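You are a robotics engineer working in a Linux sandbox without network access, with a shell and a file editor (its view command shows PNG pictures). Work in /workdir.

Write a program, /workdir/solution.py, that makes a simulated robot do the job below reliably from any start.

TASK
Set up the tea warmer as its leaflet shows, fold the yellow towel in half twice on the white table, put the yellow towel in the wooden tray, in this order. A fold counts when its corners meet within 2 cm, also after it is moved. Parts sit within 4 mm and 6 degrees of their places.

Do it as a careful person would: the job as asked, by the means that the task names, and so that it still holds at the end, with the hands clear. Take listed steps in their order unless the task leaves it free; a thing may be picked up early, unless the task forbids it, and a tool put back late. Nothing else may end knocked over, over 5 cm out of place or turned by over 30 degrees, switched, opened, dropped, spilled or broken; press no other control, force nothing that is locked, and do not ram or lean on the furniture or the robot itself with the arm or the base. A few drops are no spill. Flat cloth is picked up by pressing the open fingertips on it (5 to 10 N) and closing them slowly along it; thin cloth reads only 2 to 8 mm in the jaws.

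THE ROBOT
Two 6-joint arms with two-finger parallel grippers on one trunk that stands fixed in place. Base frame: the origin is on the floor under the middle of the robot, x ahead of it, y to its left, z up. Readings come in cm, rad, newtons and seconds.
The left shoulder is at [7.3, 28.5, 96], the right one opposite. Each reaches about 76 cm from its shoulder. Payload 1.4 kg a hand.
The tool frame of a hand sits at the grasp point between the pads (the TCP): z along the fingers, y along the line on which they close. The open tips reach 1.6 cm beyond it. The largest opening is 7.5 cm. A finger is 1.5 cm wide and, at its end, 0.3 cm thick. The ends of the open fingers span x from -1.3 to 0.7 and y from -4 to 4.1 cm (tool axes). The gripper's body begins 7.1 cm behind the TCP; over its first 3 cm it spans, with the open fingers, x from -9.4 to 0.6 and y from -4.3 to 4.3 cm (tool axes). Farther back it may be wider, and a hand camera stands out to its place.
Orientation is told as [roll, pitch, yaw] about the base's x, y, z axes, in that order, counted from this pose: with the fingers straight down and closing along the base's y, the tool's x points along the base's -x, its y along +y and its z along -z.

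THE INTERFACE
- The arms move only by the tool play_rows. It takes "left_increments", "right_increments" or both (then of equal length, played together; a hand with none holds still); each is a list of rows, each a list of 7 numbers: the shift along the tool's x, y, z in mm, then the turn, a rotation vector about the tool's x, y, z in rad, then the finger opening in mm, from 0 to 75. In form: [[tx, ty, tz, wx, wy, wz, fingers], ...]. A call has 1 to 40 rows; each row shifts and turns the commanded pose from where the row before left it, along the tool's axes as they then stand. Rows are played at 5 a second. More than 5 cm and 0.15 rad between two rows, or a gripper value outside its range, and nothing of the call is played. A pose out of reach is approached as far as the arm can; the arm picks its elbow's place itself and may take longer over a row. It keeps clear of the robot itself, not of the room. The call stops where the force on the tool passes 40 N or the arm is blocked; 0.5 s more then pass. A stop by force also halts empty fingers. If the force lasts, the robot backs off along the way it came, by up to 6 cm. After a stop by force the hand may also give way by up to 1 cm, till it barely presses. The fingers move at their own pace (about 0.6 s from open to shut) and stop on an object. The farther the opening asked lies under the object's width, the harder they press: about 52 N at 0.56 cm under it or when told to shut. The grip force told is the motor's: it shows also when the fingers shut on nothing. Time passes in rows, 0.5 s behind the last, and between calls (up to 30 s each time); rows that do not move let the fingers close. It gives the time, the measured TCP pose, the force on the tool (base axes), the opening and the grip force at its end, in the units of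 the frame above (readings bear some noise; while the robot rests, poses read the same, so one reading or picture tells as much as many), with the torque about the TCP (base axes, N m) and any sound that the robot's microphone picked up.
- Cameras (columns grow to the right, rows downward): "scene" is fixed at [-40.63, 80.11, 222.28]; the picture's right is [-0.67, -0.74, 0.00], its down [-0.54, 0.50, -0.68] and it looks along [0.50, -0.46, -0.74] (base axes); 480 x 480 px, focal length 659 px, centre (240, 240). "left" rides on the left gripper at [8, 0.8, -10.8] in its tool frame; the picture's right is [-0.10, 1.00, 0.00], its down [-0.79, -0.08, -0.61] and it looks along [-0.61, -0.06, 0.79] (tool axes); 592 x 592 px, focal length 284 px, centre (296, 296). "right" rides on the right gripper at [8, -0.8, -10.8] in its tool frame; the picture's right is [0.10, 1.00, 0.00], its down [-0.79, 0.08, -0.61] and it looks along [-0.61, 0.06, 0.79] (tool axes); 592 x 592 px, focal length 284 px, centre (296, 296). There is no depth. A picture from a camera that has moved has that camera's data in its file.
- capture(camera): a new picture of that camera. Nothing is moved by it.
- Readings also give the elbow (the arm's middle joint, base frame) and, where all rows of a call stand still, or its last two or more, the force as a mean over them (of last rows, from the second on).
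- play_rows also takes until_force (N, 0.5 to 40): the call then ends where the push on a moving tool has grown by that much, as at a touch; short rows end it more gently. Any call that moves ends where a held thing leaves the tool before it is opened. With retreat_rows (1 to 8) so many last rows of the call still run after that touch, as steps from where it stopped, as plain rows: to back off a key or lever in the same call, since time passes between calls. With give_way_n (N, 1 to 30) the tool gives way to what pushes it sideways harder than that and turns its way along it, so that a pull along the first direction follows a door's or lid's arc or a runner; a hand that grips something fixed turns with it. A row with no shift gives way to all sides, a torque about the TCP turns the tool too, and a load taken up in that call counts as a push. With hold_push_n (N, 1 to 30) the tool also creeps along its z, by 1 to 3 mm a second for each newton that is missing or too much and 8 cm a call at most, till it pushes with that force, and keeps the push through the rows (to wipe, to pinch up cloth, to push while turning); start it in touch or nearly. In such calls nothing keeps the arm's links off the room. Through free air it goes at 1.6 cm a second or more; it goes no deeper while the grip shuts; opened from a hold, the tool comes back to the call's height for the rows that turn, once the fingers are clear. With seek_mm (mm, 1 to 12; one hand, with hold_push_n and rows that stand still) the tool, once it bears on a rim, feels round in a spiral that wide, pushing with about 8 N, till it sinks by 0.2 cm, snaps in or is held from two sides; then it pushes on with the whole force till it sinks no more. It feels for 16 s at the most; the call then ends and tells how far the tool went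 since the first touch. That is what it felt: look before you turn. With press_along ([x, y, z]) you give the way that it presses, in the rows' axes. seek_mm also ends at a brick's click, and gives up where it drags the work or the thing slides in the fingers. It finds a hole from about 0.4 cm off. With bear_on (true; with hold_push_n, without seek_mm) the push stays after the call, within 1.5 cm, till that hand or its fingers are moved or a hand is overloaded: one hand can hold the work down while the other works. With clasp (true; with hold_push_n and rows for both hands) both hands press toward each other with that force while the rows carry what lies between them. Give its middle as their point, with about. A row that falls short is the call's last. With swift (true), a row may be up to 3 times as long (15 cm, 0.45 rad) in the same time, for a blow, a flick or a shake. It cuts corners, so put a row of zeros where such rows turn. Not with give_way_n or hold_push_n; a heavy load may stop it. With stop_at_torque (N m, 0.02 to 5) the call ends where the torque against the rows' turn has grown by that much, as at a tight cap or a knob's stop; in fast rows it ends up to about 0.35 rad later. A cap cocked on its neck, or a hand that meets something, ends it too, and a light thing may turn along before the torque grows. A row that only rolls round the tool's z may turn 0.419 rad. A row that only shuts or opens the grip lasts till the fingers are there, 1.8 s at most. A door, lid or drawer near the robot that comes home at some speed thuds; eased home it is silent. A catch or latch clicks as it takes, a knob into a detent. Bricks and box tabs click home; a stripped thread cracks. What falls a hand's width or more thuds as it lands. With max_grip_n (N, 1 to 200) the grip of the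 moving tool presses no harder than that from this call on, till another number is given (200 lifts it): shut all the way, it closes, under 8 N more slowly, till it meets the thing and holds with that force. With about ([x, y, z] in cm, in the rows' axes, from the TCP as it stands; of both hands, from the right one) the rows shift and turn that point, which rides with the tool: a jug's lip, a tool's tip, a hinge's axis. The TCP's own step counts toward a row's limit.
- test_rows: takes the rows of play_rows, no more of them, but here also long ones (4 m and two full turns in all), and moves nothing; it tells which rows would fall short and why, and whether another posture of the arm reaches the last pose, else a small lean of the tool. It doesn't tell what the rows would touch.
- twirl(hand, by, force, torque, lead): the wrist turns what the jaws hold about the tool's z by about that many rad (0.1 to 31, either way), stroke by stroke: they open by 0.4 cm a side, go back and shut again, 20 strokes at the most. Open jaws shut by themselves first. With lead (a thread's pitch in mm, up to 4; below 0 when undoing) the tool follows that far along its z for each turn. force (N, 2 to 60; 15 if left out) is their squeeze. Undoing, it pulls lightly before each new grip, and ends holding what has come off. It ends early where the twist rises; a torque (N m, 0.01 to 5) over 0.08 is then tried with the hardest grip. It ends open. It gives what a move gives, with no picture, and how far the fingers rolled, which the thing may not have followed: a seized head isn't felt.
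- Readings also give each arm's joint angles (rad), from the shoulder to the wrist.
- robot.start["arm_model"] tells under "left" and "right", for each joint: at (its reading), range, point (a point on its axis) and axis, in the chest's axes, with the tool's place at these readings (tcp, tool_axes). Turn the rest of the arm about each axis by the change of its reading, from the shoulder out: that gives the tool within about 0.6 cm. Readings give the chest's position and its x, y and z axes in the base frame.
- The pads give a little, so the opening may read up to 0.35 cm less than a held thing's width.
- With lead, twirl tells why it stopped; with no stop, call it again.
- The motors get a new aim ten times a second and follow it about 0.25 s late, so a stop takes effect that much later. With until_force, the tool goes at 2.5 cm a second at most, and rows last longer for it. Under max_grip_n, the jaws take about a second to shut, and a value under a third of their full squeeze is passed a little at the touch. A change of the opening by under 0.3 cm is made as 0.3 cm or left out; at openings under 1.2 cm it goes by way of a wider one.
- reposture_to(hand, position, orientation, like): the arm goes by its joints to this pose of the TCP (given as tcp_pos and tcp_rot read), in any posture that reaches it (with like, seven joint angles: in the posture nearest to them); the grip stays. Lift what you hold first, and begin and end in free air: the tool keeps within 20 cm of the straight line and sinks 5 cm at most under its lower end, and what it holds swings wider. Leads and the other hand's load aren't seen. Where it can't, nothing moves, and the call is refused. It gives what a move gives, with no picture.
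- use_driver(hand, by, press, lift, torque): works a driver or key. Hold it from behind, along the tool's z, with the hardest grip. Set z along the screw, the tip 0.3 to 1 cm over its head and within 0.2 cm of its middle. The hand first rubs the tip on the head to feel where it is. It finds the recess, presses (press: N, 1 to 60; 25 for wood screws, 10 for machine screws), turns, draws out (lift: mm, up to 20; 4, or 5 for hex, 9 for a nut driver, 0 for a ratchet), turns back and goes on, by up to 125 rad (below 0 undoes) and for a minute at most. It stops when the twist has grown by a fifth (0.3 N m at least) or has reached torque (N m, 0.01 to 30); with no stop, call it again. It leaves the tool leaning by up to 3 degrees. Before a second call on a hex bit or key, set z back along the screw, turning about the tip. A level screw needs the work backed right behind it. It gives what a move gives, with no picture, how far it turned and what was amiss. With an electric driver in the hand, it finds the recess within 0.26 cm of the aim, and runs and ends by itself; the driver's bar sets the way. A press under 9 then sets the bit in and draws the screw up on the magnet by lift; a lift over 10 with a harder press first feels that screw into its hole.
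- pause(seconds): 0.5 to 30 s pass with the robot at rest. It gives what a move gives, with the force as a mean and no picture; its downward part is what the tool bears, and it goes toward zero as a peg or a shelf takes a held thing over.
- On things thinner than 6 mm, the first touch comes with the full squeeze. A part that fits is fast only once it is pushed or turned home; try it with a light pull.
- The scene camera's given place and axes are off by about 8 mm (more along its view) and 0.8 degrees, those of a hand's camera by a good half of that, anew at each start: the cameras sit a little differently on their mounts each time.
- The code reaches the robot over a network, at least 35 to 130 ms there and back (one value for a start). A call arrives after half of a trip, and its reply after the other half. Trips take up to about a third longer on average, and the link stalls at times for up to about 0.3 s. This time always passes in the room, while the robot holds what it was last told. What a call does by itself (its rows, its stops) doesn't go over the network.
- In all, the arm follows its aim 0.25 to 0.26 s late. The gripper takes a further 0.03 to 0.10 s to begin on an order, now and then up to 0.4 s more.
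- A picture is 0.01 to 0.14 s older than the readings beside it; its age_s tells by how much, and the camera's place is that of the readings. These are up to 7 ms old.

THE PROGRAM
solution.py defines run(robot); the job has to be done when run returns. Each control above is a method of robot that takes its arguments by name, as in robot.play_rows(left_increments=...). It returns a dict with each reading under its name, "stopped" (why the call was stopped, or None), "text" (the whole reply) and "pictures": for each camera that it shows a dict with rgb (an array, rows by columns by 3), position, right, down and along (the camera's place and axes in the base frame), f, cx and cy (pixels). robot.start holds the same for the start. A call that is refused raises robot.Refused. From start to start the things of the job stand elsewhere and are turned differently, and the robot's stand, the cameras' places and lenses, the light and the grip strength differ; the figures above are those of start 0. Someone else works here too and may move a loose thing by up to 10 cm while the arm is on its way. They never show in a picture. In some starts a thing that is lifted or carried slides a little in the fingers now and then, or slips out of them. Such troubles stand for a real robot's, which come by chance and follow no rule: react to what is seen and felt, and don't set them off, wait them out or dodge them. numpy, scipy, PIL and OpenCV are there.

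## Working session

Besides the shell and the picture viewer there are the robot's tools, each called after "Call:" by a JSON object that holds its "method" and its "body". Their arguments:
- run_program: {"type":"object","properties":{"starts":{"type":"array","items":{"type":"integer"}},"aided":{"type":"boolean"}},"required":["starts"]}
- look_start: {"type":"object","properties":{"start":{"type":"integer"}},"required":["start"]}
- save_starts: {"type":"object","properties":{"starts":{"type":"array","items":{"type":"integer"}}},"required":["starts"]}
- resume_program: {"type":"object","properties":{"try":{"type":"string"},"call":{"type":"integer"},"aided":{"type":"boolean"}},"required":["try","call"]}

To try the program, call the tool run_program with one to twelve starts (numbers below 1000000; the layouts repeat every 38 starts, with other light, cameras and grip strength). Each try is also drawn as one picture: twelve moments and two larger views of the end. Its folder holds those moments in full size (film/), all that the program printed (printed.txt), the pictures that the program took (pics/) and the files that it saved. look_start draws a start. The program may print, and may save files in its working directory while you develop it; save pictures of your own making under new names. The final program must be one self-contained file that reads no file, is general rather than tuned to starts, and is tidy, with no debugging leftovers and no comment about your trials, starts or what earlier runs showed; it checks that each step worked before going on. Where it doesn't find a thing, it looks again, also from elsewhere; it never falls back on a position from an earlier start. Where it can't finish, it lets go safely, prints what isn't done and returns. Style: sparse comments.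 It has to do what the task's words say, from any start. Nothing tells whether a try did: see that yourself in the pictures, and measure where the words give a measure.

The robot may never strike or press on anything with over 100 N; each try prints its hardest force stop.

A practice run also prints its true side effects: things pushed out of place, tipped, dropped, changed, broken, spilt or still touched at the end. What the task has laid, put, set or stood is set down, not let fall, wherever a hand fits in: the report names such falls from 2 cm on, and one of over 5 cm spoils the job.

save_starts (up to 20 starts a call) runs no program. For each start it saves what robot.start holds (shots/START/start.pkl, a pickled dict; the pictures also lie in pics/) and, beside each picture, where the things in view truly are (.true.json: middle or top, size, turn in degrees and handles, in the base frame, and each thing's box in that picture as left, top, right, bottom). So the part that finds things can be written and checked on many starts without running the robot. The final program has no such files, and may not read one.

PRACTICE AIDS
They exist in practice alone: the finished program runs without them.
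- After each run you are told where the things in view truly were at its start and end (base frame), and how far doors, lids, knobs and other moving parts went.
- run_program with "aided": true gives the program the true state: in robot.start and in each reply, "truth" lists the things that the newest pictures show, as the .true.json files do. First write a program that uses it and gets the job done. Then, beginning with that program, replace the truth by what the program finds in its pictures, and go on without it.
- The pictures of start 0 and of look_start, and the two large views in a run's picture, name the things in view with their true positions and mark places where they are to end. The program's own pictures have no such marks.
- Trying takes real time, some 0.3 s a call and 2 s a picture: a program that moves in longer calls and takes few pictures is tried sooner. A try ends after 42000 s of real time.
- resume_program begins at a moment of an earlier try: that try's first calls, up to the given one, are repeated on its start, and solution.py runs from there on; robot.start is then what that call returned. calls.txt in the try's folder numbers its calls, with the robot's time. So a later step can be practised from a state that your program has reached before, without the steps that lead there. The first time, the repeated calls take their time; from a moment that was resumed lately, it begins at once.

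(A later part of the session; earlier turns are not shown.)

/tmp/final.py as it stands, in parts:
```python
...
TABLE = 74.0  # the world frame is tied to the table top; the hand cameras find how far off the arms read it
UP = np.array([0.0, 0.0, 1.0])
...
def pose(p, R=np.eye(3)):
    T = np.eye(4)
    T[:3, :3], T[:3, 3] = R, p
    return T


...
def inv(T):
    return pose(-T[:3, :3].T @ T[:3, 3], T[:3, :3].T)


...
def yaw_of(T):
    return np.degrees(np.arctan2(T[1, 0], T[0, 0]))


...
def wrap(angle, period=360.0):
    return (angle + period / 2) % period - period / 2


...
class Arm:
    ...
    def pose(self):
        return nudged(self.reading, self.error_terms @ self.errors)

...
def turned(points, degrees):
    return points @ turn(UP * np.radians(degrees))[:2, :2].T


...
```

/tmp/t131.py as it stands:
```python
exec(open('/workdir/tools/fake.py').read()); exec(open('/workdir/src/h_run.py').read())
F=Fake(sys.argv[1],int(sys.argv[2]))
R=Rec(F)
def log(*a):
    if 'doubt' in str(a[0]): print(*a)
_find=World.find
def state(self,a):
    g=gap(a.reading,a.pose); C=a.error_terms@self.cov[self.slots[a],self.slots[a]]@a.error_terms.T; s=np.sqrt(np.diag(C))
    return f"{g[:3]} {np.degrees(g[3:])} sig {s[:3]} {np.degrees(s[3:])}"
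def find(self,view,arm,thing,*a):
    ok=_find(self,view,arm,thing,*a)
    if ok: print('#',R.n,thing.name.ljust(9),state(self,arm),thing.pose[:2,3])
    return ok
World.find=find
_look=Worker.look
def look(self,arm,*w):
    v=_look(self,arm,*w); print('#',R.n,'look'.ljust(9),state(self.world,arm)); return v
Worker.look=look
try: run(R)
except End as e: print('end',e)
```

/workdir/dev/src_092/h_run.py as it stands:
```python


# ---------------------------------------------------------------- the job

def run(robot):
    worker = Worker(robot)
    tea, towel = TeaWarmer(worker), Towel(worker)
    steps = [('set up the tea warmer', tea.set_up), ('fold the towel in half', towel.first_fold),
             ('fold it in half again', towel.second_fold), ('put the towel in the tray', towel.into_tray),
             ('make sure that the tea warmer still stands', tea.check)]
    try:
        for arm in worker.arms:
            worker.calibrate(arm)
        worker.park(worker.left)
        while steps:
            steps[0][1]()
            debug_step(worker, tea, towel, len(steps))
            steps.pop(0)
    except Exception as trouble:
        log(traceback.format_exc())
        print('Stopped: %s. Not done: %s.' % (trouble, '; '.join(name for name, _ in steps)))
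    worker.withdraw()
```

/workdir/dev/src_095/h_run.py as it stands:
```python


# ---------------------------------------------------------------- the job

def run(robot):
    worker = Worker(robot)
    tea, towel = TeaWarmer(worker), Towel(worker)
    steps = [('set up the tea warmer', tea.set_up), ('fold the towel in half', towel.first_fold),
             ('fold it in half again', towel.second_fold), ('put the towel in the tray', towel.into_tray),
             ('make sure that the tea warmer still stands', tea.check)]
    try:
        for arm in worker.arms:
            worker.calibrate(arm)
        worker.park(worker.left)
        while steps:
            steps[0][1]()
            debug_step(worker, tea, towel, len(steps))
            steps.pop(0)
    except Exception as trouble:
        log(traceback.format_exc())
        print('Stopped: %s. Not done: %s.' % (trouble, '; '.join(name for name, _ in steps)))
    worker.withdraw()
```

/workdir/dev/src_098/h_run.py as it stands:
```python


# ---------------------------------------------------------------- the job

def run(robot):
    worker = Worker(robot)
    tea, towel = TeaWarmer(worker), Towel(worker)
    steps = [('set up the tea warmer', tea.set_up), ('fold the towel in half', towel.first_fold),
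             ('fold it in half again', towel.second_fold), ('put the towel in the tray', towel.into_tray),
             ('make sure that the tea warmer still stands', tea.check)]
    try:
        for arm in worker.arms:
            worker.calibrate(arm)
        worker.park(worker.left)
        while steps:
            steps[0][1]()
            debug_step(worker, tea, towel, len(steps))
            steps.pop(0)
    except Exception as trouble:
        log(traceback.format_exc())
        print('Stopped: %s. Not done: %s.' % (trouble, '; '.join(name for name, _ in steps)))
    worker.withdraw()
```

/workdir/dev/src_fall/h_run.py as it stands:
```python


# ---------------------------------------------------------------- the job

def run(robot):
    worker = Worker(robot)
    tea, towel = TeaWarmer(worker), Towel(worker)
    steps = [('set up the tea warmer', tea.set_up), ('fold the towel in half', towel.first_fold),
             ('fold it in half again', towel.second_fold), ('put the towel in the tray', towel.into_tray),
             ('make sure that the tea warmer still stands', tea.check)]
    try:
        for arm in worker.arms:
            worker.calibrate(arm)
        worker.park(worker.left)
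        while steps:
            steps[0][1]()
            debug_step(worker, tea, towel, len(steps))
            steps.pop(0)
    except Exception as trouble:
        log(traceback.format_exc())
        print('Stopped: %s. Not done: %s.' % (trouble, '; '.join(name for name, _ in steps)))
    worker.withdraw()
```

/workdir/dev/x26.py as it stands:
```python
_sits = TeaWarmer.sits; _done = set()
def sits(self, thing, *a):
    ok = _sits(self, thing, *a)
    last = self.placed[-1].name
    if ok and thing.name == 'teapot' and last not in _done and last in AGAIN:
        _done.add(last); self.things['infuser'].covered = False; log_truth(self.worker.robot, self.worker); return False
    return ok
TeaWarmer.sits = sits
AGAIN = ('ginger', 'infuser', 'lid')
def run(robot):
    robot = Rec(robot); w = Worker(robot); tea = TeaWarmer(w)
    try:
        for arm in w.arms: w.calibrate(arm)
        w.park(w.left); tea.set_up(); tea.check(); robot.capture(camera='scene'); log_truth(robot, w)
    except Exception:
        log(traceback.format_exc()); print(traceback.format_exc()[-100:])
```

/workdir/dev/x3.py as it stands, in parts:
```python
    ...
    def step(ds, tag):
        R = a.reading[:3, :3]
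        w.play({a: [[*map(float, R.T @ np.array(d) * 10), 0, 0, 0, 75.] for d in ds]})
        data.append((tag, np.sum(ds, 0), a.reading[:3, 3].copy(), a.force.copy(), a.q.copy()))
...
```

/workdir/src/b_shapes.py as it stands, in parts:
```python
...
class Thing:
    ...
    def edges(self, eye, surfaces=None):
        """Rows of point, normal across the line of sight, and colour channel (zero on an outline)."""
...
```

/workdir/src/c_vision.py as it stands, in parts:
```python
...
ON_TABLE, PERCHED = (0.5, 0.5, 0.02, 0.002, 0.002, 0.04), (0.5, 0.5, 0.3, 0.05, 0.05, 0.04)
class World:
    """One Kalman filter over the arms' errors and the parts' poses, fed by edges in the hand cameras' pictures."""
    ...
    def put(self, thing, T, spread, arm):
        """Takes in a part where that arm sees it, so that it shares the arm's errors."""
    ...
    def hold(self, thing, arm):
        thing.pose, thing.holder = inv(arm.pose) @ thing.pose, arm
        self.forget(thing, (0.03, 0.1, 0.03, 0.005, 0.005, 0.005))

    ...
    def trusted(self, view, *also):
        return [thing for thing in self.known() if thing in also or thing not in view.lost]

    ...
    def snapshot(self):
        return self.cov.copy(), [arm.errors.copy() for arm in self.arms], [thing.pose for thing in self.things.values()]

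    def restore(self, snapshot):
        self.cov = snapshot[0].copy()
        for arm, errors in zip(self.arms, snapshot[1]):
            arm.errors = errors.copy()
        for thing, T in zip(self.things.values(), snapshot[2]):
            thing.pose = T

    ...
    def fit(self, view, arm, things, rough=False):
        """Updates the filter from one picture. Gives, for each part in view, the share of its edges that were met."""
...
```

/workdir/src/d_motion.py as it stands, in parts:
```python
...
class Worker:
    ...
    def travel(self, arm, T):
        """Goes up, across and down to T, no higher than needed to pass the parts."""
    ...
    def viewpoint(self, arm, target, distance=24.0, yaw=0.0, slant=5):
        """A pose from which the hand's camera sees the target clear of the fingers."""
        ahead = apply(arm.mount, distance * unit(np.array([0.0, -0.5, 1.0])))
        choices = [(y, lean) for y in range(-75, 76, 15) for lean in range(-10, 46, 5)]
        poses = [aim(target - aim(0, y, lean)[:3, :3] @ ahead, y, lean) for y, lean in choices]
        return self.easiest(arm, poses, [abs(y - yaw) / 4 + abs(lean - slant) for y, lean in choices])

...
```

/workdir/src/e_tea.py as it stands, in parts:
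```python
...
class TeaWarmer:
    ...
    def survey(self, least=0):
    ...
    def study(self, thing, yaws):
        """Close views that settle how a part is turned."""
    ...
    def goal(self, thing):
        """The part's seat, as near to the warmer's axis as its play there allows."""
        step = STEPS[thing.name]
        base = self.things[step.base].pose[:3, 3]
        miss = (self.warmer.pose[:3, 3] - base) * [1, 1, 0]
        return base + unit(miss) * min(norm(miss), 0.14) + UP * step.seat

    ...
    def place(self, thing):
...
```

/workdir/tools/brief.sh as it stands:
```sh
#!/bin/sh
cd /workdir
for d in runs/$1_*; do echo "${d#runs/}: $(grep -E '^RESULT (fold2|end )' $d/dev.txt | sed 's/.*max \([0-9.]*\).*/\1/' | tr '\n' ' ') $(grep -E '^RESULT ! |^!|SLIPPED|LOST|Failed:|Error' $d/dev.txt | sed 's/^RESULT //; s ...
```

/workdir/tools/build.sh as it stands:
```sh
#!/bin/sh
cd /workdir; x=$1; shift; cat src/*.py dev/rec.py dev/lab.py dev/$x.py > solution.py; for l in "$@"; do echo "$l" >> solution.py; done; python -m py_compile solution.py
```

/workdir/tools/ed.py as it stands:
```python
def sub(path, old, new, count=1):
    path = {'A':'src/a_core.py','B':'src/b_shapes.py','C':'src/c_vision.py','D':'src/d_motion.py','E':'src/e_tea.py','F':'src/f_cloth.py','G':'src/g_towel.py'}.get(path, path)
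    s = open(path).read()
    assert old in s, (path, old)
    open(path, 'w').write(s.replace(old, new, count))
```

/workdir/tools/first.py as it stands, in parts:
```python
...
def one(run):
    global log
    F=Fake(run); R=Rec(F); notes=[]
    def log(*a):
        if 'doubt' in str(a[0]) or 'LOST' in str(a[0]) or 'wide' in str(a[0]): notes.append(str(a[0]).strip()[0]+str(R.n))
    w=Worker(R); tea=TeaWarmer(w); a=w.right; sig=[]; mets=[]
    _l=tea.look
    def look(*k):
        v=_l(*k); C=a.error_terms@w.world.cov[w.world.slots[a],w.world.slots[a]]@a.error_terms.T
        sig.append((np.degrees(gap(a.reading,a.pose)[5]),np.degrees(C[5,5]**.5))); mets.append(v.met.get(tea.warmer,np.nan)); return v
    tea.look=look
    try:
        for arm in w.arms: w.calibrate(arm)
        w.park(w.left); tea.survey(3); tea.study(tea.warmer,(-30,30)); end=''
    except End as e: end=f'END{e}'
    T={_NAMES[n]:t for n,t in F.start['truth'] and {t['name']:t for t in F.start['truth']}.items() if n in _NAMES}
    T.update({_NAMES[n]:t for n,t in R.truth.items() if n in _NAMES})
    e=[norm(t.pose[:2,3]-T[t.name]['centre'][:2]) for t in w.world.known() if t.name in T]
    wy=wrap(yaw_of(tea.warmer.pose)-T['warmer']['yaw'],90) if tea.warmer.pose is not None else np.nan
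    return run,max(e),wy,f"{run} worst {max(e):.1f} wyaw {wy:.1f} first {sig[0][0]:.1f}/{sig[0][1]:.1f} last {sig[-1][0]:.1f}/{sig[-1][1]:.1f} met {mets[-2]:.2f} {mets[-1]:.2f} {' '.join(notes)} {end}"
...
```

```bash
cd /workdir && python - <<'EOF'
import sys; sys.path.insert(0,'/workdir/tools')
from ed import sub
sub('C', "share = self.fit(view, arm, self.trusted(view, thing)).get(thing, 0)\n            fits", "share = self.fit(view, arm, [thing]).get(thing, 0)\n            fits")
sub('C', """                if thing.colour == 'green':
                    self.fit(view, arm, self.trusted(view, thing))""", """                if thing.colour == 'green':
                    self.fit(view, arm, [thing])""")
EOF
sed -i "s/if 'doubt' in str(a\[0\]): print/if any(k in str(a[0]) for k in ('doubt','cand','LOST','wide','met')): print/" /tmp/t131.py
for r in 097_start84 097_start38 097_start64 102_start102; do echo $r; python /tmp/t131.py $r 15 | cut -c1-170; done
```

```text
097_start84
     met   
# 5 look      [0. 0. 0.] [0. 0. 0.] sig [0.5  0.52 0.68] [2.83 4.94 3.51]
     cand teapot [ 55.4 -30.2  74. ] 0.98 0.4
     cand teapot [ 57.4 -51.   74. ] 0.7 0.98
# 5 teapot    [ 0.23 -0.09  0.01] [ 0.69 -1.41 14.  ] sig [0.45 0.34 0.24] [0.39 0.42 2.65] [ 63.41 -45.27]
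     cand warmer [ 56.6 -23.8  74. ] 0.98 0.87
# 5 warmer    [ 0.36 -0.12  0.38] [ 1.48 -1.16 14.13] sig [0.45 0.34 0.16] [0.24 0.29 2.65] [ 56.58 -23.26]
     cand lid [ 48.2 -56.2  74. ] 0.97 0.93
# 5 lid       [ 0.35 -0.11  0.31] [ 1.61 -1.24 14.14] sig [0.45 0.34 0.13] [0.18 0.25 2.65] [ 48.19 -55.77]
     cand tealight [ 46.6 -32.2  74. ] 1.0 1.0
# 5 tealight  [ 0.36 -0.11  0.32] [ 1.62 -1.24 14.14] sig [0.45 0.34 0.13] [0.17 0.24 2.65] [ 46.62 -32.23]
     cand ball [ 38.6 -26.6  74.3] 0.62 0.97
# 5 ball      [ 0.37 -0.11  0.35] [ 1.65 -1.18 14.14] sig [0.45 0.34 0.1 ] [0.16 0.21 2.65] [ 38.41 -26.68]
     cand infuser [ 59.  -34.2  74. ] 0.99 0.8
# 5 infuser   [ 0.37 -0.12  0.37] [ 1.7  -1.19 14.15] sig [0.45 0.34 0.1 ] [0.16 0.2  2.65] [ 58.88 -34.06]
     cand ginger [ 40.2 -35.8  74. ] 0.95 1.0
# 5 ginger    [ 0.37 -0.12  0.37] [ 1.7  -1.19 14.16] sig [0.45 0.34 0.1 ] [0.16 0.19 2.65] [ 40.26 -35.96]
     doubt {'warmer': np.float64(0.15), 'teapot': np.float64(0.9), 'lid': np.float64(0.0), 'tealight': np.float64(0.0), 'ball': np.float64(0.0), 'ginger': np.float64(0.0)
     met warme:0.98/63 teapo:0.83/64 lid:1.00/13 teali:1.00/12 ball:1.00/27 ginge:1.00/15 infus:0.56/9  
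# 7 look      [ 1.2  -1.44  0.43] [ 0.96 -2.32  6.97] sig [0.47 0.37 0.13] [0.16 0.21 1.28]
     cand grate [ 45.4 -41.8  74. ] 0.64 0.99
# 7 grate     [ 1.18 -1.43  0.49] [ 0.95 -2.23  6.81] sig [0.47 0.37 0.12] [0.15 0.19 1.27] [ 45.54 -41.78]
     met warme:0.93/46 grate:0.99/106 teapo:0.90/106 lid:1.00/11 teali:1.00/22 ball:1.00/24 ginge:1.00/18 infus:0.50/14  
# 9 look      [-0.34 -0.2   0.41] [ 1.66 -0.68  0.54] sig [0.37 0.32 0.11] [0.16 0.16 0.69]
     doubt {'warmer': np.float64(0.12), 'grate': np.float64(0.95), 'teapot': np.float64(0.81), 'tealight': np.float64(1.0), 'infuser': np.float64(0.28)}
     wide infuser 0.29 0.31
     met warme:0.84/256 grate:1.00/25 teapo:0.84/164 teali:1.00/9 lost ['infuser']
# 11 look      [0.38 1.14 0.13] [ 2.1  -1.56  0.5 ] sig [0.45 0.46 0.04] [0.14 0.22 0.98]
     cand infuser [ 59.  -39.8  74. ] 0.74 1.0
# 11 infuser   [0.38 1.12 0.14] [ 2.17 -1.5   0.53] sig [0.45 0.46 0.04] [0.13 0.19 0.98] [ 59.   -39.72]
   LOST infuser [ 59.75 -39.16] [ 59.   -39.72]
     met warme:0.76/266 infus:0.81/110  
# 13 look      [0.1  0.51 0.21] [ 2.31 -0.66  0.31] sig [0.39 0.36 0.04] [0.17 0.25 0.63]
end (16, 'capture')
097_start38
     met   
# 5 look      [0. 0. 0.] [0. 0. 0.] sig [0.49 0.5  0.69] [2.83 4.94 3.5 ]
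     cand teapot [ 56.2 -55.8  74. ] 0.9 0.34
     cand teapot [ 55.8 -30.2  74. ] 0.85 0.42
     cand warmer [ 57.  -29.4  74. ] 0.91 0.96
# 5 warmer    [ 0.22  0.27 -0.15] [ 2.41  3.84 -1.74] sig [0.45 0.33 0.15] [0.44 0.29 3.45] [ 54.57 -29.14]
     cand lid [ 36.2 -61.   74. ] 1.0 1.0
# 5 lid       [ 0.22  0.26 -0.13] [ 2.16  3.84 -1.71] sig [0.45 0.33 0.11] [0.17 0.25 3.45] [ 36.21 -60.89]
     cand tealight [ 43. -33.  74.] 1.0 1.0
# 5 tealight  [ 0.21  0.26 -0.16] [ 2.13  3.8  -1.69] sig [0.45 0.33 0.11] [0.16 0.25 3.45] [ 42.97 -32.97]
     cand ball [ 39.  -25.   74.3] 0.89 1.0
# 5 ball      [ 0.2   0.26 -0.18] [ 2.11  3.77 -1.68] sig [0.45 0.33 0.09] [0.15 0.22 3.45] [ 38.99 -25.06]
     cand infuser [ 55.8 -42.6  74. ] 0.83 0.94
# 5 infuser   [ 0.2   0.27 -0.17] [ 2.12  3.82 -1.69] sig [0.45 0.33 0.09] [0.14 0.19 3.45] [ 55.99 -42.7 ]
     cand ginger [ 43.4 -41.8  74. ] 0.98 1.0
# 5 ginger    [ 0.2   0.27 -0.17] [ 2.12  3.82 -1.69] sig [0.45 0.33 0.08] [0.14 0.19 3.45] [ 43.26 -41.71]
     met warme:0.97/40 lid:0.98/47 teali:1.00/18 ball:1.00/22 ginge:1.00/17 infus:0.79/47  
# 7 look      [ 0.29  0.85 -0.11] [ 2.95  3.05 -2.42] sig [0.41 0.35 0.08] [0.13 0.18 0.99]
     cand teapot [ 52.6 -53.8  74. ] 0.46 0.84
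     met warme:1.00/70 teali:1.00/28 ball:1.00/27 ginge:1.00/21 infus:0.91/64  
# 9 look      [-0.06 -0.63 -0.04] [-0.4   3.96 -2.67] sig [0.36 0.31 0.09] [0.18 0.19 0.78]
     cand teapot [ 51.8 -53.8  74. ] 0.59 0.53
     cand grate [ 37.  -40.6  74. ] 0.74 1.0
# 9 grate     [-0.05 -0.63  0.01] [-0.41  4.05 -2.63] sig [0.36 0.31 0.09] [0.16 0.17 0.78] [ 37.16 -40.9 ]
     met warme:0.79/265 grate:1.00/11 teali:1.00/21 ginge:0.97/35 infus:1.00/116  
# 11 look      [-0.65 -0.07 -0.5 ] [ 1.24  4.86 -3.6 ] sig [0.35 0.34 0.04] [0.16 0.19 0.61]
     cand teapot [ 66.2 -39.   74. ] 0.49 0.26
     met warme:0.72/283 infus:1.00/120  
# 13 look      [-0.62 -0.48 -0.51] [ 1.17  5.01 -3.89] sig [0.37 0.33 0.03] [0.17 0.28 0.64]
end (14, 'play_rows')
097_start64
     met   
# 5 look      [0. 0. 0.] [0. 0. 0.] sig [0.5  0.5  0.69] [2.82 4.95 3.5 ]
     cand teapot [ 53.  -31.8  74. ] 0.87 0.25
     cand teapot [ 51.4 -55.   74. ] 0.85 0.33
     cand warmer [ 54.6 -31.8  74. ] 0.91 0.99
# 5 warmer    [-0.06 -0.27  0.74] [-1.87 -2.86  0.29] sig [0.46 0.33 0.18] [0.36 0.33 3.46] [ 56.96 -32.45]
     cand grate [ 37.8 -50.6  74. ] 0.81 1.0
# 5 grate     [-0.03 -0.27  0.86] [-1.84 -2.63  0.26] sig [0.46 0.33 0.14] [0.29 0.27 3.46] [ 37.71 -50.48]
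     cand lid [ 38.6 -65.4  74. ] 0.85 1.0
# 5 lid       [-0.03 -0.27  0.87] [-1.97 -2.64  0.36] sig [0.45 0.33 0.13] [0.17 0.25 3.44] [ 38.36 -66.31]
     cand tealight [ 45.  -34.6  74. ] 0.97 1.0
# 5 tealight  [-0.04 -0.27  0.84] [-1.98 -2.67  0.37] sig [0.45 0.33 0.13] [0.16 0.25 3.44] [ 44.96 -34.48]
     cand ball [ 36.6 -35.4  74.3] 0.78 1.0
# 5 ball      [-0.07 -0.27  0.73] [-2.04 -2.86  0.41] sig [0.45 0.33 0.1 ] [0.16 0.21 3.44] [ 36.49 -35.35]
     cand infuser [ 59.  -44.2  74. ] 0.79 0.78
     cand infuser [ 53.  -43.4  74. ] 0.54 0.47
# 5 infuser   [-0.07 -0.27  0.73] [-2.05 -2.87  0.42] sig [0.45 0.33 0.1 ] [0.16 0.2  3.44] [ 58.68 -44.36]
     cand ginger [ 43.  -27.4  74. ] 0.84 1.0
# 5 ginger    [-0.07 -0.27  0.74] [-2.03 -2.85  0.41] sig [0.45 0.33 0.1 ] [0.16 0.2  3.44] [ 43.11 -27.15]
     met warme:1.00/54 grate:0.94/107 lid:1.00/45 teali:1.00/14 ball:1.00/25 ginge:1.00/17 infus:0.76/38  
# 7 look      [-0.33 -0.61  0.45] [-2.81 -2.15 -0.07] sig [0.39 0.35 0.09] [0.15 0.15 0.89]
     met warme:1.00/74 grate:1.00/62 teali:1.00/28 ball:0.97/35 ginge:1.00/17 infus:0.73/62  
# 9 look      [0.09 0.44 0.47] [-0.87 -3.77 -0.51] sig [0.34 0.31 0.1 ] [0.18 0.15 0.66]
     met warme:0.80/273 infus:0.99/109  
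# 11 look      [0.67 0.05 0.16] [-1.39 -2.66 -0.25] sig [0.34 0.35 0.04] [0.17 0.25 0.6 ]
     met warme:0.78/275 infus:0.94/158  
# 13 look      [0.46 0.11 0.12] [-1.68 -2.69 -0.16] sig [0.35 0.33 0.04] [0.15 0.24 0.6 ]
     cand teapot [ 67.8 -37.   74. ] 0.48 0.12
end (14, 'play_rows')
102_start102
     met   
# 7 look      [0. 0. 0.] [0. 0. 0.] sig [0.5  0.51 0.68] [2.83 4.94 3.5 ]
     cand teapot [ 53.  -32.2  74. ] 0.9 0.31
     cand teapot [ 51.4 -55.   74. ] 0.86 0.2
     cand warmer [ 54.6 -31.8  74. ] 0.94 1.0
# 7 warmer    [-0.06 -0.28  0.76] [-1.8  -2.75 -0.34] sig [0.46 0.34 0.18] [0.36 0.33 3.46] [ 57.06 -32.67]
     cand grate [ 37.4 -50.2  74. ] 0.76 0.99
# 7 grate     [-0.05 -0.28  0.79] [-1.74 -2.67 -0.36] sig [0.45 0.34 0.14] [0.29 0.27 3.46] [ 37.56 -50.39]
     cand lid [ 38.2 -65.4  74. ] 0.84 1.0
# 7 lid       [-0.08 -0.29  0.75] [-2.07 -2.8  -0.07] sig [0.45 0.34 0.13] [0.18 0.25 3.44] [ 38.16 -66.37]
     cand tealight [ 45.  -34.6  74. ] 1.0 1.0
# 7 tealight  [-0.09 -0.28  0.72] [-2.1  -2.84 -0.05] sig [0.45 0.34 0.12] [0.17 0.24 3.44] [ 45.05 -34.57]
     cand ball [ 36.6 -35.4  74.3] 1.0 1.0
# 7 ball      [-0.12 -0.28  0.62] [-2.14 -2.99 -0.01] sig [0.45 0.34 0.1 ] [0.17 0.21 3.44] [ 36.55 -35.38]
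     cand infuser [ 59.  -44.6  74. ] 0.93 0.82
# 7 infuser   [-0.1  -0.28  0.65] [-2.1  -2.9  -0.03] sig [0.45 0.34 0.1 ] [0.16 0.19 3.43] [ 58.66 -44.54]
     cand ginger [ 43.  -27.4  74. ] 0.9 1.0
# 7 ginger    [-0.11 -0.28  0.64] [-2.11 -2.91 -0.03] sig [0.45 0.34 0.09] [0.16 0.19 3.43] [ 43.22 -27.22]
     met warme:1.00/41 grate:0.97/107 lid:1.00/41 teali:1.00/9 ball:1.00/26 ginge:1.00/15 infus:0.78/40  
# 9 look      [-0.35 -0.6   0.28] [-2.89 -2.28 -0.08] sig [0.39 0.35 0.09] [0.15 0.16 0.88]
     met warme:1.00/54 grate:0.99/71 teali:1.00/28 ball:1.00/32 ginge:1.00/17 infus:0.82/60  
# 11 look      [0.1  0.46 0.35] [-1.   -3.87 -0.35] sig [0.34 0.31 0.1 ] [0.16 0.15 0.66]
     met warme:0.81/276 infus:0.99/111  
# 13 look      [0.54 0.   0.18] [-1.53 -2.77 -0.21] sig [0.34 0.35 0.04] [0.17 0.25 0.59]
     cand teapot [ 54.6 -56.6  74. ] 0.64 0.93
# 13 teapot    [ 0.52 -0.    0.17] [-1.56 -2.91 -0.23] sig [0.34 0.35 0.04] [0.13 0.2  0.59] [ 54.62 -56.72]
     met warme:0.85/281 infus:1.00/151  
# 15 look      [ 0.45  0.02 -0.02] [-1.85 -2.67 -0.1 ] sig [0.35 0.33 0.03] [0.14 0.22 0.6 ]
end (16, 'play_rows')
```

```bash
cd /workdir && python - <<'EOF'
import sys; sys.path.insert(0,'/workdir/tools')
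from ed import sub
sub('E', "for name in ('teapot', 'warmer', 'grate', 'lid',", "for name in ('warmer', 'teapot', 'grate', 'lid',")
EOF
sed -i 's/if os.environ.get(.ALL.) or e>1.0/if os.environ.get("ALL") or abs(float(s.split("first ")[1].split("\/")[0]))>3 or e>1.0/' tools/first.py
cat > /tmp/pC.py <<'EOF'
ON_TABLE = (0.5, 0.5, 0.02, 0.002, 0.002, 0.04)
def best_of(self, view, arm, thing, poses, keep=False):
    before, fits = self.snapshot(), []
    for T in ([None] if keep else []) + poses:
        self.restore(before)
        if T is not None:
            sp = np.array(ON_TABLE if T[2, 3] < TABLE + 0.5 else PERCHED); sp[5] *= 1 + 3 * (thing.name == 'teapot')
            self.put(thing, T, sp, arm)
        share = self.fit(view, arm, [thing]).get(thing, 0)
        fits.append(((share - 0.7) * len(view.edges.get(thing, ())) + 8 * (T is None), share, self.snapshot()))
    _, share, state = max(fits, key=lambda fit: fit[0])
    self.restore(state)
    return share
World.best_of=best_of
EOF
export OMP_NUM_THREADS=1 OPENBLAS_NUM_THREADS=1; python tools/first.py 097 098 102 103 110; PATCH=/tmp/pC.py python tools/first.py 097 098 102 103 110
```

```text
097_start38 worst 1.2 wyaw -1.7 first -1.7/3.4 last -3.9/0.6 met 0.80 0.72  
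097_start90 worst 1.2 wyaw 0.3 first -1.0/3.4 last 1.5/0.6 met 0.78 0.77  
102_start114 worst 1.3 wyaw -1.9 first -1.5/3.4 last -4.1/0.6 met 0.79 0.75  
110_start204 worst 1.1 wyaw 0.4 first -0.5/3.4 last 1.6/0.6 met 0.77 0.79  
n 52 mean worst 0.59 rms wyaw 0.7
097_start38 worst 1.2 wyaw -1.7 first -1.7/3.4 last -3.9/0.6 met 0.81 0.72  
097_start90 worst 1.2 wyaw 0.3 first -1.0/3.4 last 1.5/0.6 met 0.78 0.77  
102_start114 worst 1.3 wyaw -1.9 first -1.5/3.4 last -4.1/0.6 met 0.77 0.74  
110_start204 worst 1.1 wyaw 0.4 first -0.5/3.4 last 1.6/0.6 met 0.77 0.79  
n 52 mean worst 0.59 rms wyaw 0.7
```

```bash
cd /workdir && grep -h "study teapot" runs/10[23]_*/dev.txt | sed 's/np.float64//g' | tr '\n' ';' | cut -c1-1500; echo; grep -h "study warmer" runs/10[23]_*/dev.txt | sed 's/np.float64//g; s/ *study warmer//' | tr '\n' ';' | cut -c1-1500; echo; grep -E "PLACED teapot|^!|== step|^TRUTH" runs/110_start203/dev.txt | cut -c1-190 | head -60
```

```text
   study teapot 179.7 [(180.0), (-0.0)];   study teapot -179.3 [(0.0)];   study teapot 179.9 [(-0.0)];   study teapot -178.6 [(-0.0)];   study teapot 177.5 [(-4.0)];   study teapot -179.6 [(-0.0)];   study teapot -180.0 [(0.0)];   study teapot -175.1 [(4.0)];   study teapot 179.4 [(0.0)];   study teapot 174.4 [(-4.0)];   study teapot -178.2 [(-0.0)];   study teapot 176.7 [(-4.0)];   study teapot -179.2 [(-0.0)];   study teapot -175.1 [(4.0)];   study teapot 173.0 [(-8.0)];   study teapot 176.7 [(-4.0)];   study teapot -173.4 [(8.0)];   study teapot -170.6 [(8.0)];   study teapot -160.3 [(20.0)];   study teapot 179.6 [(-0.0)];   study teapot 179.9 [(-0.0)];   study teapot -177.7 [(4.0)];   study teapot 82.4 [(-96.0)];   study teapot -170.6 [(8.0)];   study teapot -179.6 [(0.0)];   study teapot -179.7 [(0.0)];

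 90.3 []; 90.3 []; 45.1 []; 45.5 []; 44.6 []; 45.7 []; 46.5 []; 46.6 []; 43.3 []; 43.1 []; 45.2 []; 45.2 []; 44.7 []; 45.1 []; 44.6 []; 44.8 []; 45.7 []; 46.0 []; 41.9 []; 42.0 []; 47.1 []; 47.2 []; 45.2 []; 45.6 []; 45.8 []; 46.0 []; 44.8 []; 45.0 []; 38.2 []; 39.1 []; 45.3 []; 45.7 []; 46.7 []; 47.0 []; 45.0 []; 45.2 []; 45.5 []; 45.8 []; 45.9 []; 46.2 []; 44.6 []; 45.1 []; 48.7 []; 48.7 []; 45.6 []; 45.5 []; 45.1 []; 45.3 [];

== step tealight
TRUTH teali:-0.1,-0.1,0.0
== step grate
TRUTH teali:-0.1,-0.1,0.0 | grate:-0.1,0.0,-0.0 y0
== step teapot
   PLACED teapot [0.09 0.   0.01 0.55 0.22]
TRUTH teali:-0.1,-0.1,0.0 | grate:-0.1,0.1,-0.0 y0 | teapo:0.1,0.0,-0.0 y1
== step ginger
   PLACED teapot [ 0.03 -0.05  0.02  0.56  0.27]
TRUTH teali:-0.1,-0.1,0.0 | grate:-0.1,0.1,-0.0 y0 | teapo:0.1,0.0,-0.0 y1 | ginge:-1.2,-1.4,0.0
! pot shifted
   PLACED teapot [-0.04 -0.06  0.02  1.15  0.33]
TRUTH teali:-0.1,-0.1,0.0 | grate:0.0,0.1,-0.0 y0 | teapo:-0.1,-0.1,-0.0 y1 | ginge:-1.3,-1.5,0.0
== step infuser
   PLACED teapot [-0.09 -0.11  0.04  0.96  0.16]
TRUTH teali:-0.1,-0.1,0.0 | grate:0.0,0.1,-0.0 y0 | teapo:-0.1,-0.1,-0.0 y1 | ginge:-1.3,-1.5,0.0 | infus:-0.1,0.0,0.0
! pot shifted
   PLACED teapot [ 0.06 -0.06  0.03  1.36  3.51]
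! unseen teapot
! unseen teapot
! not seated teapot
   PLACED teapot [-0.25 -0.04  0.06  0.84  3.51]
! unseen teapot
! unseen teapot
! not seated teapot
   PLACED teapot [ 0.12 -0.07  0.03  1.27  3.51]
! unseen teapot
! unseen teapot
! not seated teapot
   PLACED teapot [-0.02  0.03  0.03  0.99  3.4 ]
! unseen teapot
! unseen teapot
! not seated teapot
   PLACED teapot [ 0.03  0.2  -0.01  0.91  0.16]
TRUTH teali:-0.1,-0.1,0.0 | grate:0.0,0.1,-0.0 y0 | teapo:-0.1,0.1,-0.0 y1 | ginge:-1.4,-1.4,0.0 | infus:-0.2,0.2,0.0
== step ball
   PLACED teapot [-0.12  0.07 -0.01  0.94  0.63]
TRUTH teali:-0.1,-0.1,0.0 | grate:0.0,0.1,-0.0 y0 | teapo:-0.1,0.1,-0.0 y1 | ginge:-1.4,-1.4,0.0 | infus:-0.2,0.2,0.0 | ball:-0.3,0.1,0.2 t7
== step lid
TRUTH teali:-0.1,-0.1,0.0 | grate:0.0,0.1,-0.0 y0 | teapo:-0.1,0.1,-0.0 y1 | ginge:-1.4,-1.4,0.0 | infus:0.0,0.1,0.0 | ball:-0.2,0.0,0.2 t10 | lid:0.3,0.1,0.7 t2
   PLACED teapot [-0.11  0.07  0.    0.8   0.61]
TRUTH teali:-0.1,-0.1,0.0 | grate:0.0,0.1,-0.0 y0 | teapo:-0.1,0.1,-0.0 y1 | ginge:-1.4,-1.4,0.0 | infus:0.0,0.1,0.0 | ball:-0.2,0.0,0.2 t10 | lid:0.1,0.0,0.1
! pot shifted
   PLACED teapot [ 0.03  0.2  -0.12  1.71  2.62]
TRUTH teali:-0.1,-0.1,0.0 | grate:0.0,0.1,-0.0 y0 | teapo:0.1,0.0,-0.0 y3 | ginge:-1.3,-1.6,0.0 | infus:0.1,0.0,0.0 | ball:-0.1,0.5,0.2 t28 | lid:0.1,-0.1,0.1
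   PLACED teapot [ 0.03  0.11 -0.12  2.48  1.47]
TRUTH teali:-0.1,-0.1,0.0 | grate:0.0,0.1,-0.0 y0 | teapo:0.1,0.0,-0.0 y3 | ginge:-1.3,-1.6,0.0 | infus:0.1,0.0,0.0 | ball:-0.1,0.5,0.2 t28 | lid:0.1,-0.1,0.1
```

```bash
cd /workdir && cat > /tmp/e6.py <<'EOF'
import sys; sys.path.insert(0,'/workdir/tools')
from ed import sub
sub('C', "self.put(thing, T, ON_TABLE if T[2, 3] < TABLE + 0.5 else PERCHED, arm)",
 "spread = ON_TABLE if T[2, 3] < TABLE + 0.5 else PERCHED\n                self.put(thing, T, np.add(spread, [0, 0, 0, 0, 0, 0.12 * (thing.name == 'teapot')]), arm)")
sub('E', """        if found and thing is self.warmer:
            for rider, T in self.riders.items():
                self.world.put(rider, thing.pose @ T, ON_TABLE, self.arm)
            self.riders = {}
        return found
""", """        if found:
            self.recall_riders(thing)
        return found

    def recall_riders(self, base):
        for rider, T in self.riders.pop(base, {}).items():
            self.world.put(rider, base.pose @ T, ON_TABLE, self.arm)

    def forget_riders(self, base):
        for rider in self.riders.get(base, ()):
            rider.pose = rider.holder = None
""")
sub('E', """                self.riders = {rider: inv(base) @ rider.pose for rider in self.placed if rider.pose is not None}
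                for rider in self.riders:
                    rider.pose = None
""", """                self.riders[thing] = {rider: inv(base) @ rider.pose for rider in self.placed if rider.pose is not None}
                self.forget_riders(thing)
""")
sub('E', '''    def study(self, thing, yaws):
        """Close views that settle how a part is turned."""
        for yaw in yaws:
            self.survey()
            self.worker.travel(self.arm, self.worker.viewpoint(self.arm, thing.pose[:3, 3] + 5 * UP, 22 if thing is self.warmer else 26, yaw))
            view = self.look(thing)
            if thing.pose is not None:
                others = [T for T in self.world.turns(view, self.arm, thing) if abs(wrap(yaw_of(T) - yaw_of(thing.pose), thing.symmetry)) > 3]
                if others:
                    self.world.best_of(view, self.arm, thing, others, keep=True)
                log('   study', thing.name, round(yaw_of(thing.pose), 1), [round(yaw_of(T), 1) for T in others])
''', '''    def study(self, thing, yaws, least):
        """Close views, till so many of them bear out how the part is turned."""
        for yaw in yaws:
            self.survey()
            self.worker.travel(self.arm, self.worker.viewpoint(self.arm, thing.pose[:3, 3] + 5 * UP, 22 if thing is self.warmer else 26, yaw))
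            view = self.look(thing)
            if thing.pose is None or view.met.get(thing, 1) < 0.5:
                continue
            turns = self.world.turns(view, self.arm, thing)
            others = [T for T in turns if abs(wrap(yaw_of(T) - yaw_of(thing.pose), thing.symmetry)) > 3.5]
            if others:
                self.world.best_of(view, self.arm, thing, others, keep=True)
            log('   study', thing.name, round(yaw_of(thing.pose), 1), [round(yaw_of(T), 1) for T in others])
            least -= len(others) < len(turns)
            if not least:
                break
        self.survey()
''')
sub('E', """                self.study(thing, (0,))
                self.survey()
""", """                self.study(thing, (0, -30, 30), 1)
""")
sub('E', "self.study(self.warmer, (-30, 30))", "self.study(self.warmer, (-30, 30, 0, -50, 50), 2)")
sub('E', """        self.world.hold(thing, arm)
""", """        riders = [part for part in self.placed if step.back and part.name in ('infuser', 'lid')]
        self.riders[thing] = {rider: inv(thing.pose) @ rider.pose for rider in riders}
        for part in thing, *riders:
            self.world.hold(part, arm)
""")
sub('E', """        self.world.put(thing, rest, (0.2, 0.2, 0.2, 0.03, 0.03, 0.02), arm)
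""", """        self.world.put(thing, rest, (0.2, 0.2, 0.2, 0.03, 0.03, 0.02), arm)
        self.recall_riders(thing)
""")
sub('E', """        seat = [] if self.warmer.pose is None else [self.goal(thing)]
""", """        self.forget_riders(thing)
        seat = [] if self.warmer.pose is None else [self.goal(thing)]
""")
sub('E', """        riders = {thing: inv(pot.pose) @ thing.pose for thing in (self.things['infuser'], self.things['lid']) if thing in self.placed}
        if self.sits(pot):
            return
        log('! pot shifted')
        for rider in riders:
            rider.pose = None
        self.placed.remove(pot)
        self.loose.append(pot)
        self.place(pot)
        for rider, T in riders.items():
            self.world.put(rider, pot.pose @ T, (0.15, 0.15, 0.1, 0.01, 0.01, 0.02), self.arm)
""", """        if not self.sits(pot):
            log('! pot shifted')
            self.placed.remove(pot)
            self.loose.append(pot)
            self.place(pot)
""")
sub('E', """        self.things['infuser'].covered = False
        if not seen:""", """        self.things['infuser'].covered &= thing.name != 'lid'
        if not seen:""")
EOF
python /tmp/e6.py; sed -i "s/tea.study(tea.warmer,(-30,30))/tea.study(tea.warmer,(-30,30,0),2)/" tools/first.py; sed -i "s/self.things\['infuser'\].covered = False; //" dev/x26.py; tools/build.sh x26; export OMP_NUM_THREADS=1 OPENBLAS_NUM_THREADS=1; python tools/first.py 103 110
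```

```text
110_start204 worst 1.1 wyaw 0.4 first -0.5/3.4 last 1.6/0.6 met 0.77 0.79  
n 16 mean worst 0.56 rms wyaw 0.64
```

Call:
{"method": "run_program", "body": {"starts": [203,205,206], "aided": true}}

```text
start 203: the program ran to its end; ended at 421 s after 400 calls; force stops 0; side effects: none; picture: runs/111_start203/film.png
truly, at the start (base frame, cm): green tea warmer middle [54.0, -19.5, 76.5], turned -45.0 degrees; tealight middle [40.2, -24.3, 74.8], turned -95.0 degrees; cross grate middle [38.3, -31.8, 74.6], turned -50.0 degrees; green teapot middle [53.0, -46.6, 78.4], turned -178.0 degrees; ginger piece middle [35.0, -22.1, 74.8], turned -93.0 degrees; steel infuser middle [55.3, -31.0, 77.0], turned -90.0 degrees; blooming tea ball middle [38.6, -15.0, 76.0], turned -94.0 degrees; green teapot lid middle [35.9, -48.6, 75.9], turned -42.0 degrees; yellow towel middle [51.5, 7.9, 74.1], its own corners [[35.4, 26.2, 74.2], [36.6, -10.0, 74.3], [66.7, -9.9, 74.1], [65.5, 26.4, 74.1]], 100% lying open; white table top [56.5, -3.0, 74.0], turned -90.0 degrees; towel tray top [50.3, 37.4, 74.5], turned 0.0 degrees; little dish middle [38.6, -15.0, 74.6], turned -94.0 degrees; wooden tray middle [50.3, 37.4, 75.2], turned 0.0 degrees
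truly, at the end (base frame, cm): green tea warmer middle [54.0, -19.5, 76.5], turned -45.0 degrees; tealight middle [54.0, -19.5, 75.4], turned -85.0 degrees; cross grate middle [54.0, -19.6, 78.8], turned -45.0 degrees; green teapot middle [53.6, -19.7, 83.8], turned -133.0 degrees; ginger piece middle [50.5, -18.5, 80.7], turned -128.0 degrees; steel infuser middle [53.5, -19.6, 85.4], turned -139.0 degrees; blooming tea ball middle [53.0, -20.3, 84.3], turned -83.0 degrees; green teapot lid middle [53.4, -19.6, 89.6], turned -31.0 degrees; yellow towel middle [51.5, 7.9, 74.1], its own corners [[35.4, 26.2, 74.2], [36.6, -10.0, 74.3], [66.7, -9.9, 74.1], [65.5, 26.4, 74.1]], 100% lying open; white table top [56.5, -3.0, 74.0], turned -90.0 degrees; towel tray top [50.3, 37.4, 74.5], turned 0.0 degrees; little dish middle [38.6, -15.0, 74.6], turned -94.0 degrees; teapot leaflet middle [73.9, -33.0, 85.4], turned -90.0 degrees; wooden tray middle [50.3, 37.4, 75.2], turned 0.0 degrees

start 205: the program ran to its end; ended at 338 s after 308 calls; force stops 0; side effects: none; picture: runs/111_start205/film.png
truly, at the start (base frame, cm): green tea warmer middle [49.0, -19.5, 76.5], turned -45.0 degrees; tealight middle [35.9, -26.2, 74.8], turned -98.0 degrees; cross grate middle [33.7, -31.7, 74.6], turned -54.0 degrees; green teapot middle [48.0, -44.7, 78.4], turned 178.0 degrees; ginger piece middle [55.6, -35.0, 74.8], turned -117.0 degrees; steel infuser middle [48.7, -31.8, 77.0], turned -93.0 degrees; blooming tea ball middle [31.9, -14.3, 76.0], turned -79.0 degrees; green teapot lid middle [31.0, -49.7, 75.9], turned -86.0 degrees; yellow towel middle [46.5, 7.9, 74.1], its own corners [[30.4, 26.2, 74.2], [31.6, -10.0, 74.3], [61.7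, -9.9, 74.1], [60.5, 26.4, 74.1]], 100% lying open; white table top [51.5, -3.0, 74.0], turned -90.0 degrees; towel tray top [45.9, 38.3, 74.5], turned -2.0 degrees; little dish middle [31.9, -14.3, 74.6], turned -79.0 degrees; lower tree half middle [40.5, -71.1, 78.7], turned -90.0 degrees; gingerbread roof middle [26.5, -75.5, 75.2], turned 0.0 degrees; gingerbread fence middle [35.5, -75.5, 76.9], turned -90.0 degrees; wooden tray middle [45.9, 38.3, 75.2], turned -2.0 degrees
truly, at the end (base frame, cm): green tea warmer middle [49.0, -19.5, 76.5], turned -45.0 degrees; tealight middle [48.9, -19.5, 75.4], turned -28.0 degrees; cross grate middle [49.1, -19.4, 78.8], turned -45.0 degrees; green teapot middle [48.8, -19.6, 83.8], turned -133.0 degrees; ginger piece middle [48.9, -19.6, 80.7], turned -105.0 degrees; steel infuser middle [48.8, -19.5, 85.4], turned -132.0 degrees; blooming tea ball middle [49.3, -19.2, 84.4], turned -80.0 degrees; green teapot lid middle [48.7, -19.4, 89.6], turned -54.0 degrees; yellow towel middle [46.5, 7.9, 74.1], its own corners [[30.4, 26.2, 74.2], [31.6, -10.0, 74.3], [61.7, -9.9, 74.1], [60.5, 26.4, 74.1]], 100% lying open; white table top [51.5, -3.0, 74.0], turned -90.0 degrees; towel tray top [45.9, 38.3, 74.5], turned -2.0 degrees; teapot leaflet middle [68.0, -30.7, 85.4], turned -90.0 degrees; little dish middle [31.9, -14.3, 74.6], turned -79.0 degrees; wooden tray middle [45.9, 38.3, 75.2], turned -2.0 degrees

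start 206: the program ran to its end; ended at 368 s after 336 calls; force stops 0; side effects: none; picture: runs/111_start206/film.png
truly, at the start (base frame, cm): green tea warmer middle [54.0, -34.5, 76.5], turned -45.0 degrees; tealight middle [41.3, -39.7, 74.8], turned -83.0 degrees; cross grate middle [38.4, -45.5, 74.6], turned -51.0 degrees; green teapot middle [53.9, -57.0, 78.4], turned 180.0 degrees; ginger piece middle [35.5, -36.8, 74.8], turned -75.0 degrees; steel infuser middle [54.9, -46.5, 77.0], turned -86.0 degrees; blooming tea ball middle [38.0, -30.0, 76.0], turned -89.0 degrees; green teapot lid middle [38.1, -63.3, 75.9], turned 47.0 degrees; yellow towel middle [51.5, -7.1, 74.1], its own corners [[35.4, 11.2, 74.2], [36.6, -25.0, 74.3], [66.7, -24.9, 74.1], [65.5, 11.4, 74.1]], 100% lying open; white table top [56.5, -18.0, 74.0], turned -90.0 degrees; towel tray top [46.8, 23.9, 74.5], turned 0.0 degrees; wooden tray middle [46.8, 23.9, 75.2], turned 0.0 degrees; little dish middle [38.0, -30.0, 74.6], turned -89.0 degrees; gingerbread roof middle [31.5, -90.5, 75.2], turned 0.0 degrees
truly, at the end (base frame, cm): green tea warmer middle [54.0, -34.5, 76.5], turned -45.0 degrees; tealight middle [54.0, -34.6, 75.4], turned -23.0 degrees; cross grate middle [54.0, -34.5, 78.8], turned -45.0 degrees; green teapot middle [53.8, -34.5, 83.8], turned -133.0 degrees; ginger piece middle [53.7, -35.0, 80.7], turned -64.0 degrees; steel infuser middle [53.9, -34.5, 85.4], turned -135.0 degrees; blooming tea ball middle [54.6, -34.4, 84.4], turned -90.0 degrees; green teapot lid middle [53.8, -34.4, 89.6], turned 67.0 degrees; yellow towel middle [51.5, -7.1, 74.1], its own corners [[35.4, 11.2, 74.2], [36.6, -25.0, 74.3], [66.7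, -24.9, 74.1], [65.5, 11.4, 74.1]], 100% lying open; white table top [56.5, -18.0, 74.0], turned -90.0 degrees; towel tray top [46.8, 23.9, 74.5], turned 0.0 degrees; little dish middle [38.0, -30.0, 74.6], turned -89.0 degrees; teapot leaflet middle [73.9, -48.0, 85.4], turned -90.0 degrees; wooden tray middle [46.8, 23.9, 75.2], turned 0.0 degrees
```

```bash
cd /workdir && tools/brief.sh 111; for d in runs/111_*; do grep -E "PLACED teapot|^!" $d/dev.txt | sed 's/ *PLACED teapot//' | tr '\n' ' '; echo; grep ^TRUTH $d/dev.txt | tail -1; done
```

```text
111_start203:   3 ! pot shifted; 1 ! not seated teapot;
111_start205:   3 ! pot shifted;
111_start206:   3 ! pot shifted;
 [-0.07  0.04  0.03  0.48  0.34]  [-0.11  0.01  0.04  0.46  0.16] ! pot shifted  [ 0.24 -0.03  0.03  0.92  0.39]  [ 0.16 -0.04  0.06  1.01  0.2 ] ! pot shifted  [ 0.16  0.16 -0.01  1.78  0.28]  [0.11 0.08 0.02 1.4  0.78]  [0.08 0.07 0.01 1.46 0.77] ! pot shifted  [ 0.24  0.2  -0.    1.06  0.33]  [ 0.21  0.22 -0.01  1.19  0.52]  [ 0.25  0.14 -0.02  1.04  0.53] ! not seated teapot  [-0.17  0.01  0.03  1.95  0.57]  [-0.18 -0.01  0.01  2.11  0.73] 
TRUTH teali:0.0,0.0,0.0 | grate:0.0,-0.1,-0.0 y0 | teapo:-0.3,-0.1,-0.0 y2 | ginge:-3.5,1.0,0.0 t180 | infus:-0.5,-0.1,0.0 | ball:-1.0,-0.8,0.2 t25 | lid:-0.6,-0.1,0.1
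 [0.24 0.13 0.02 1.06 0.08]  [0.25 0.11 0.02 0.95 0.17] ! pot shifted  [ 0.05 -0.05 -0.04  1.49  0.1 ]  [ 0.03 -0.11 -0.01  1.68  0.16] ! pot shifted  [ 0.2   0.07 -0.1   1.11  0.1 ]  [ 0.14 -0.04 -0.03  1.13  0.75]  [ 0.14 -0.04 -0.02  1.1   0.8 ] ! pot shifted  [-0.09  0.04 -0.1   2.08  1.05]  [-0.11 -0.06 -0.06  2.39  1.  ] 
TRUTH teali:-0.1,0.0,0.0 | grate:0.1,0.1,-0.0 y0 | teapo:-0.1,0.0,-0.0 y2 | ginge:-0.1,-0.1,0.0 | infus:-0.2,0.0,0.0 | ball:0.3,0.3,0.3 t32 | lid:-0.3,0.1,0.1
 [ 0.05 -0.03  0.    0.51  0.31]  [ 0.03 -0.09  0.02  0.59  0.21] ! pot shifted  [0.09 0.06 0.03 0.86 0.6 ]  [0.04 0.01 0.01 0.58 0.44] ! pot shifted  [ 0.02 -0.07 -0.04  1.09  0.6 ]  [-0.02 -0.13 -0.02  1.08  0.74]  [-0.02 -0.13 -0.02  1.01  0.67] ! pot shifted  [-0.1   0.01  0.01  1.65  0.14]  [-0.09 -0.02  0.01  1.95  0.81] 
TRUTH teali:0.0,-0.1,0.0 | grate:0.0,0.0,-0.0 y0 | teapo:-0.1,0.1,-0.0 y2 | ginge:-0.3,-0.5,0.0 | infus:-0.1,0.0,0.0 | ball:0.6,0.1,0.3 t25 | lid:-0.2,0.1,0.1
```

```bash
cd /workdir && tools/build.sh x20 && cat > tools/sum.sh <<'EOF'
#!/bin/sh
cd /workdir; tools/brief.sh $1
for d in runs/$1_*; do echo "${d#runs/*_start} $(grep ^TRUTH $d/dev.txt | tail -1 | sed 's/TRUTH//; s/| ginge[^|]*//; s/| ball[^|]*//; s/-0\.0/0/g; s/0\.0/0/g; s/0\././g') d$(grep -c doubt $d/dev.txt)"; done
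EOF
chmod +x tools/sum.sh
```

```text
(no output)
```

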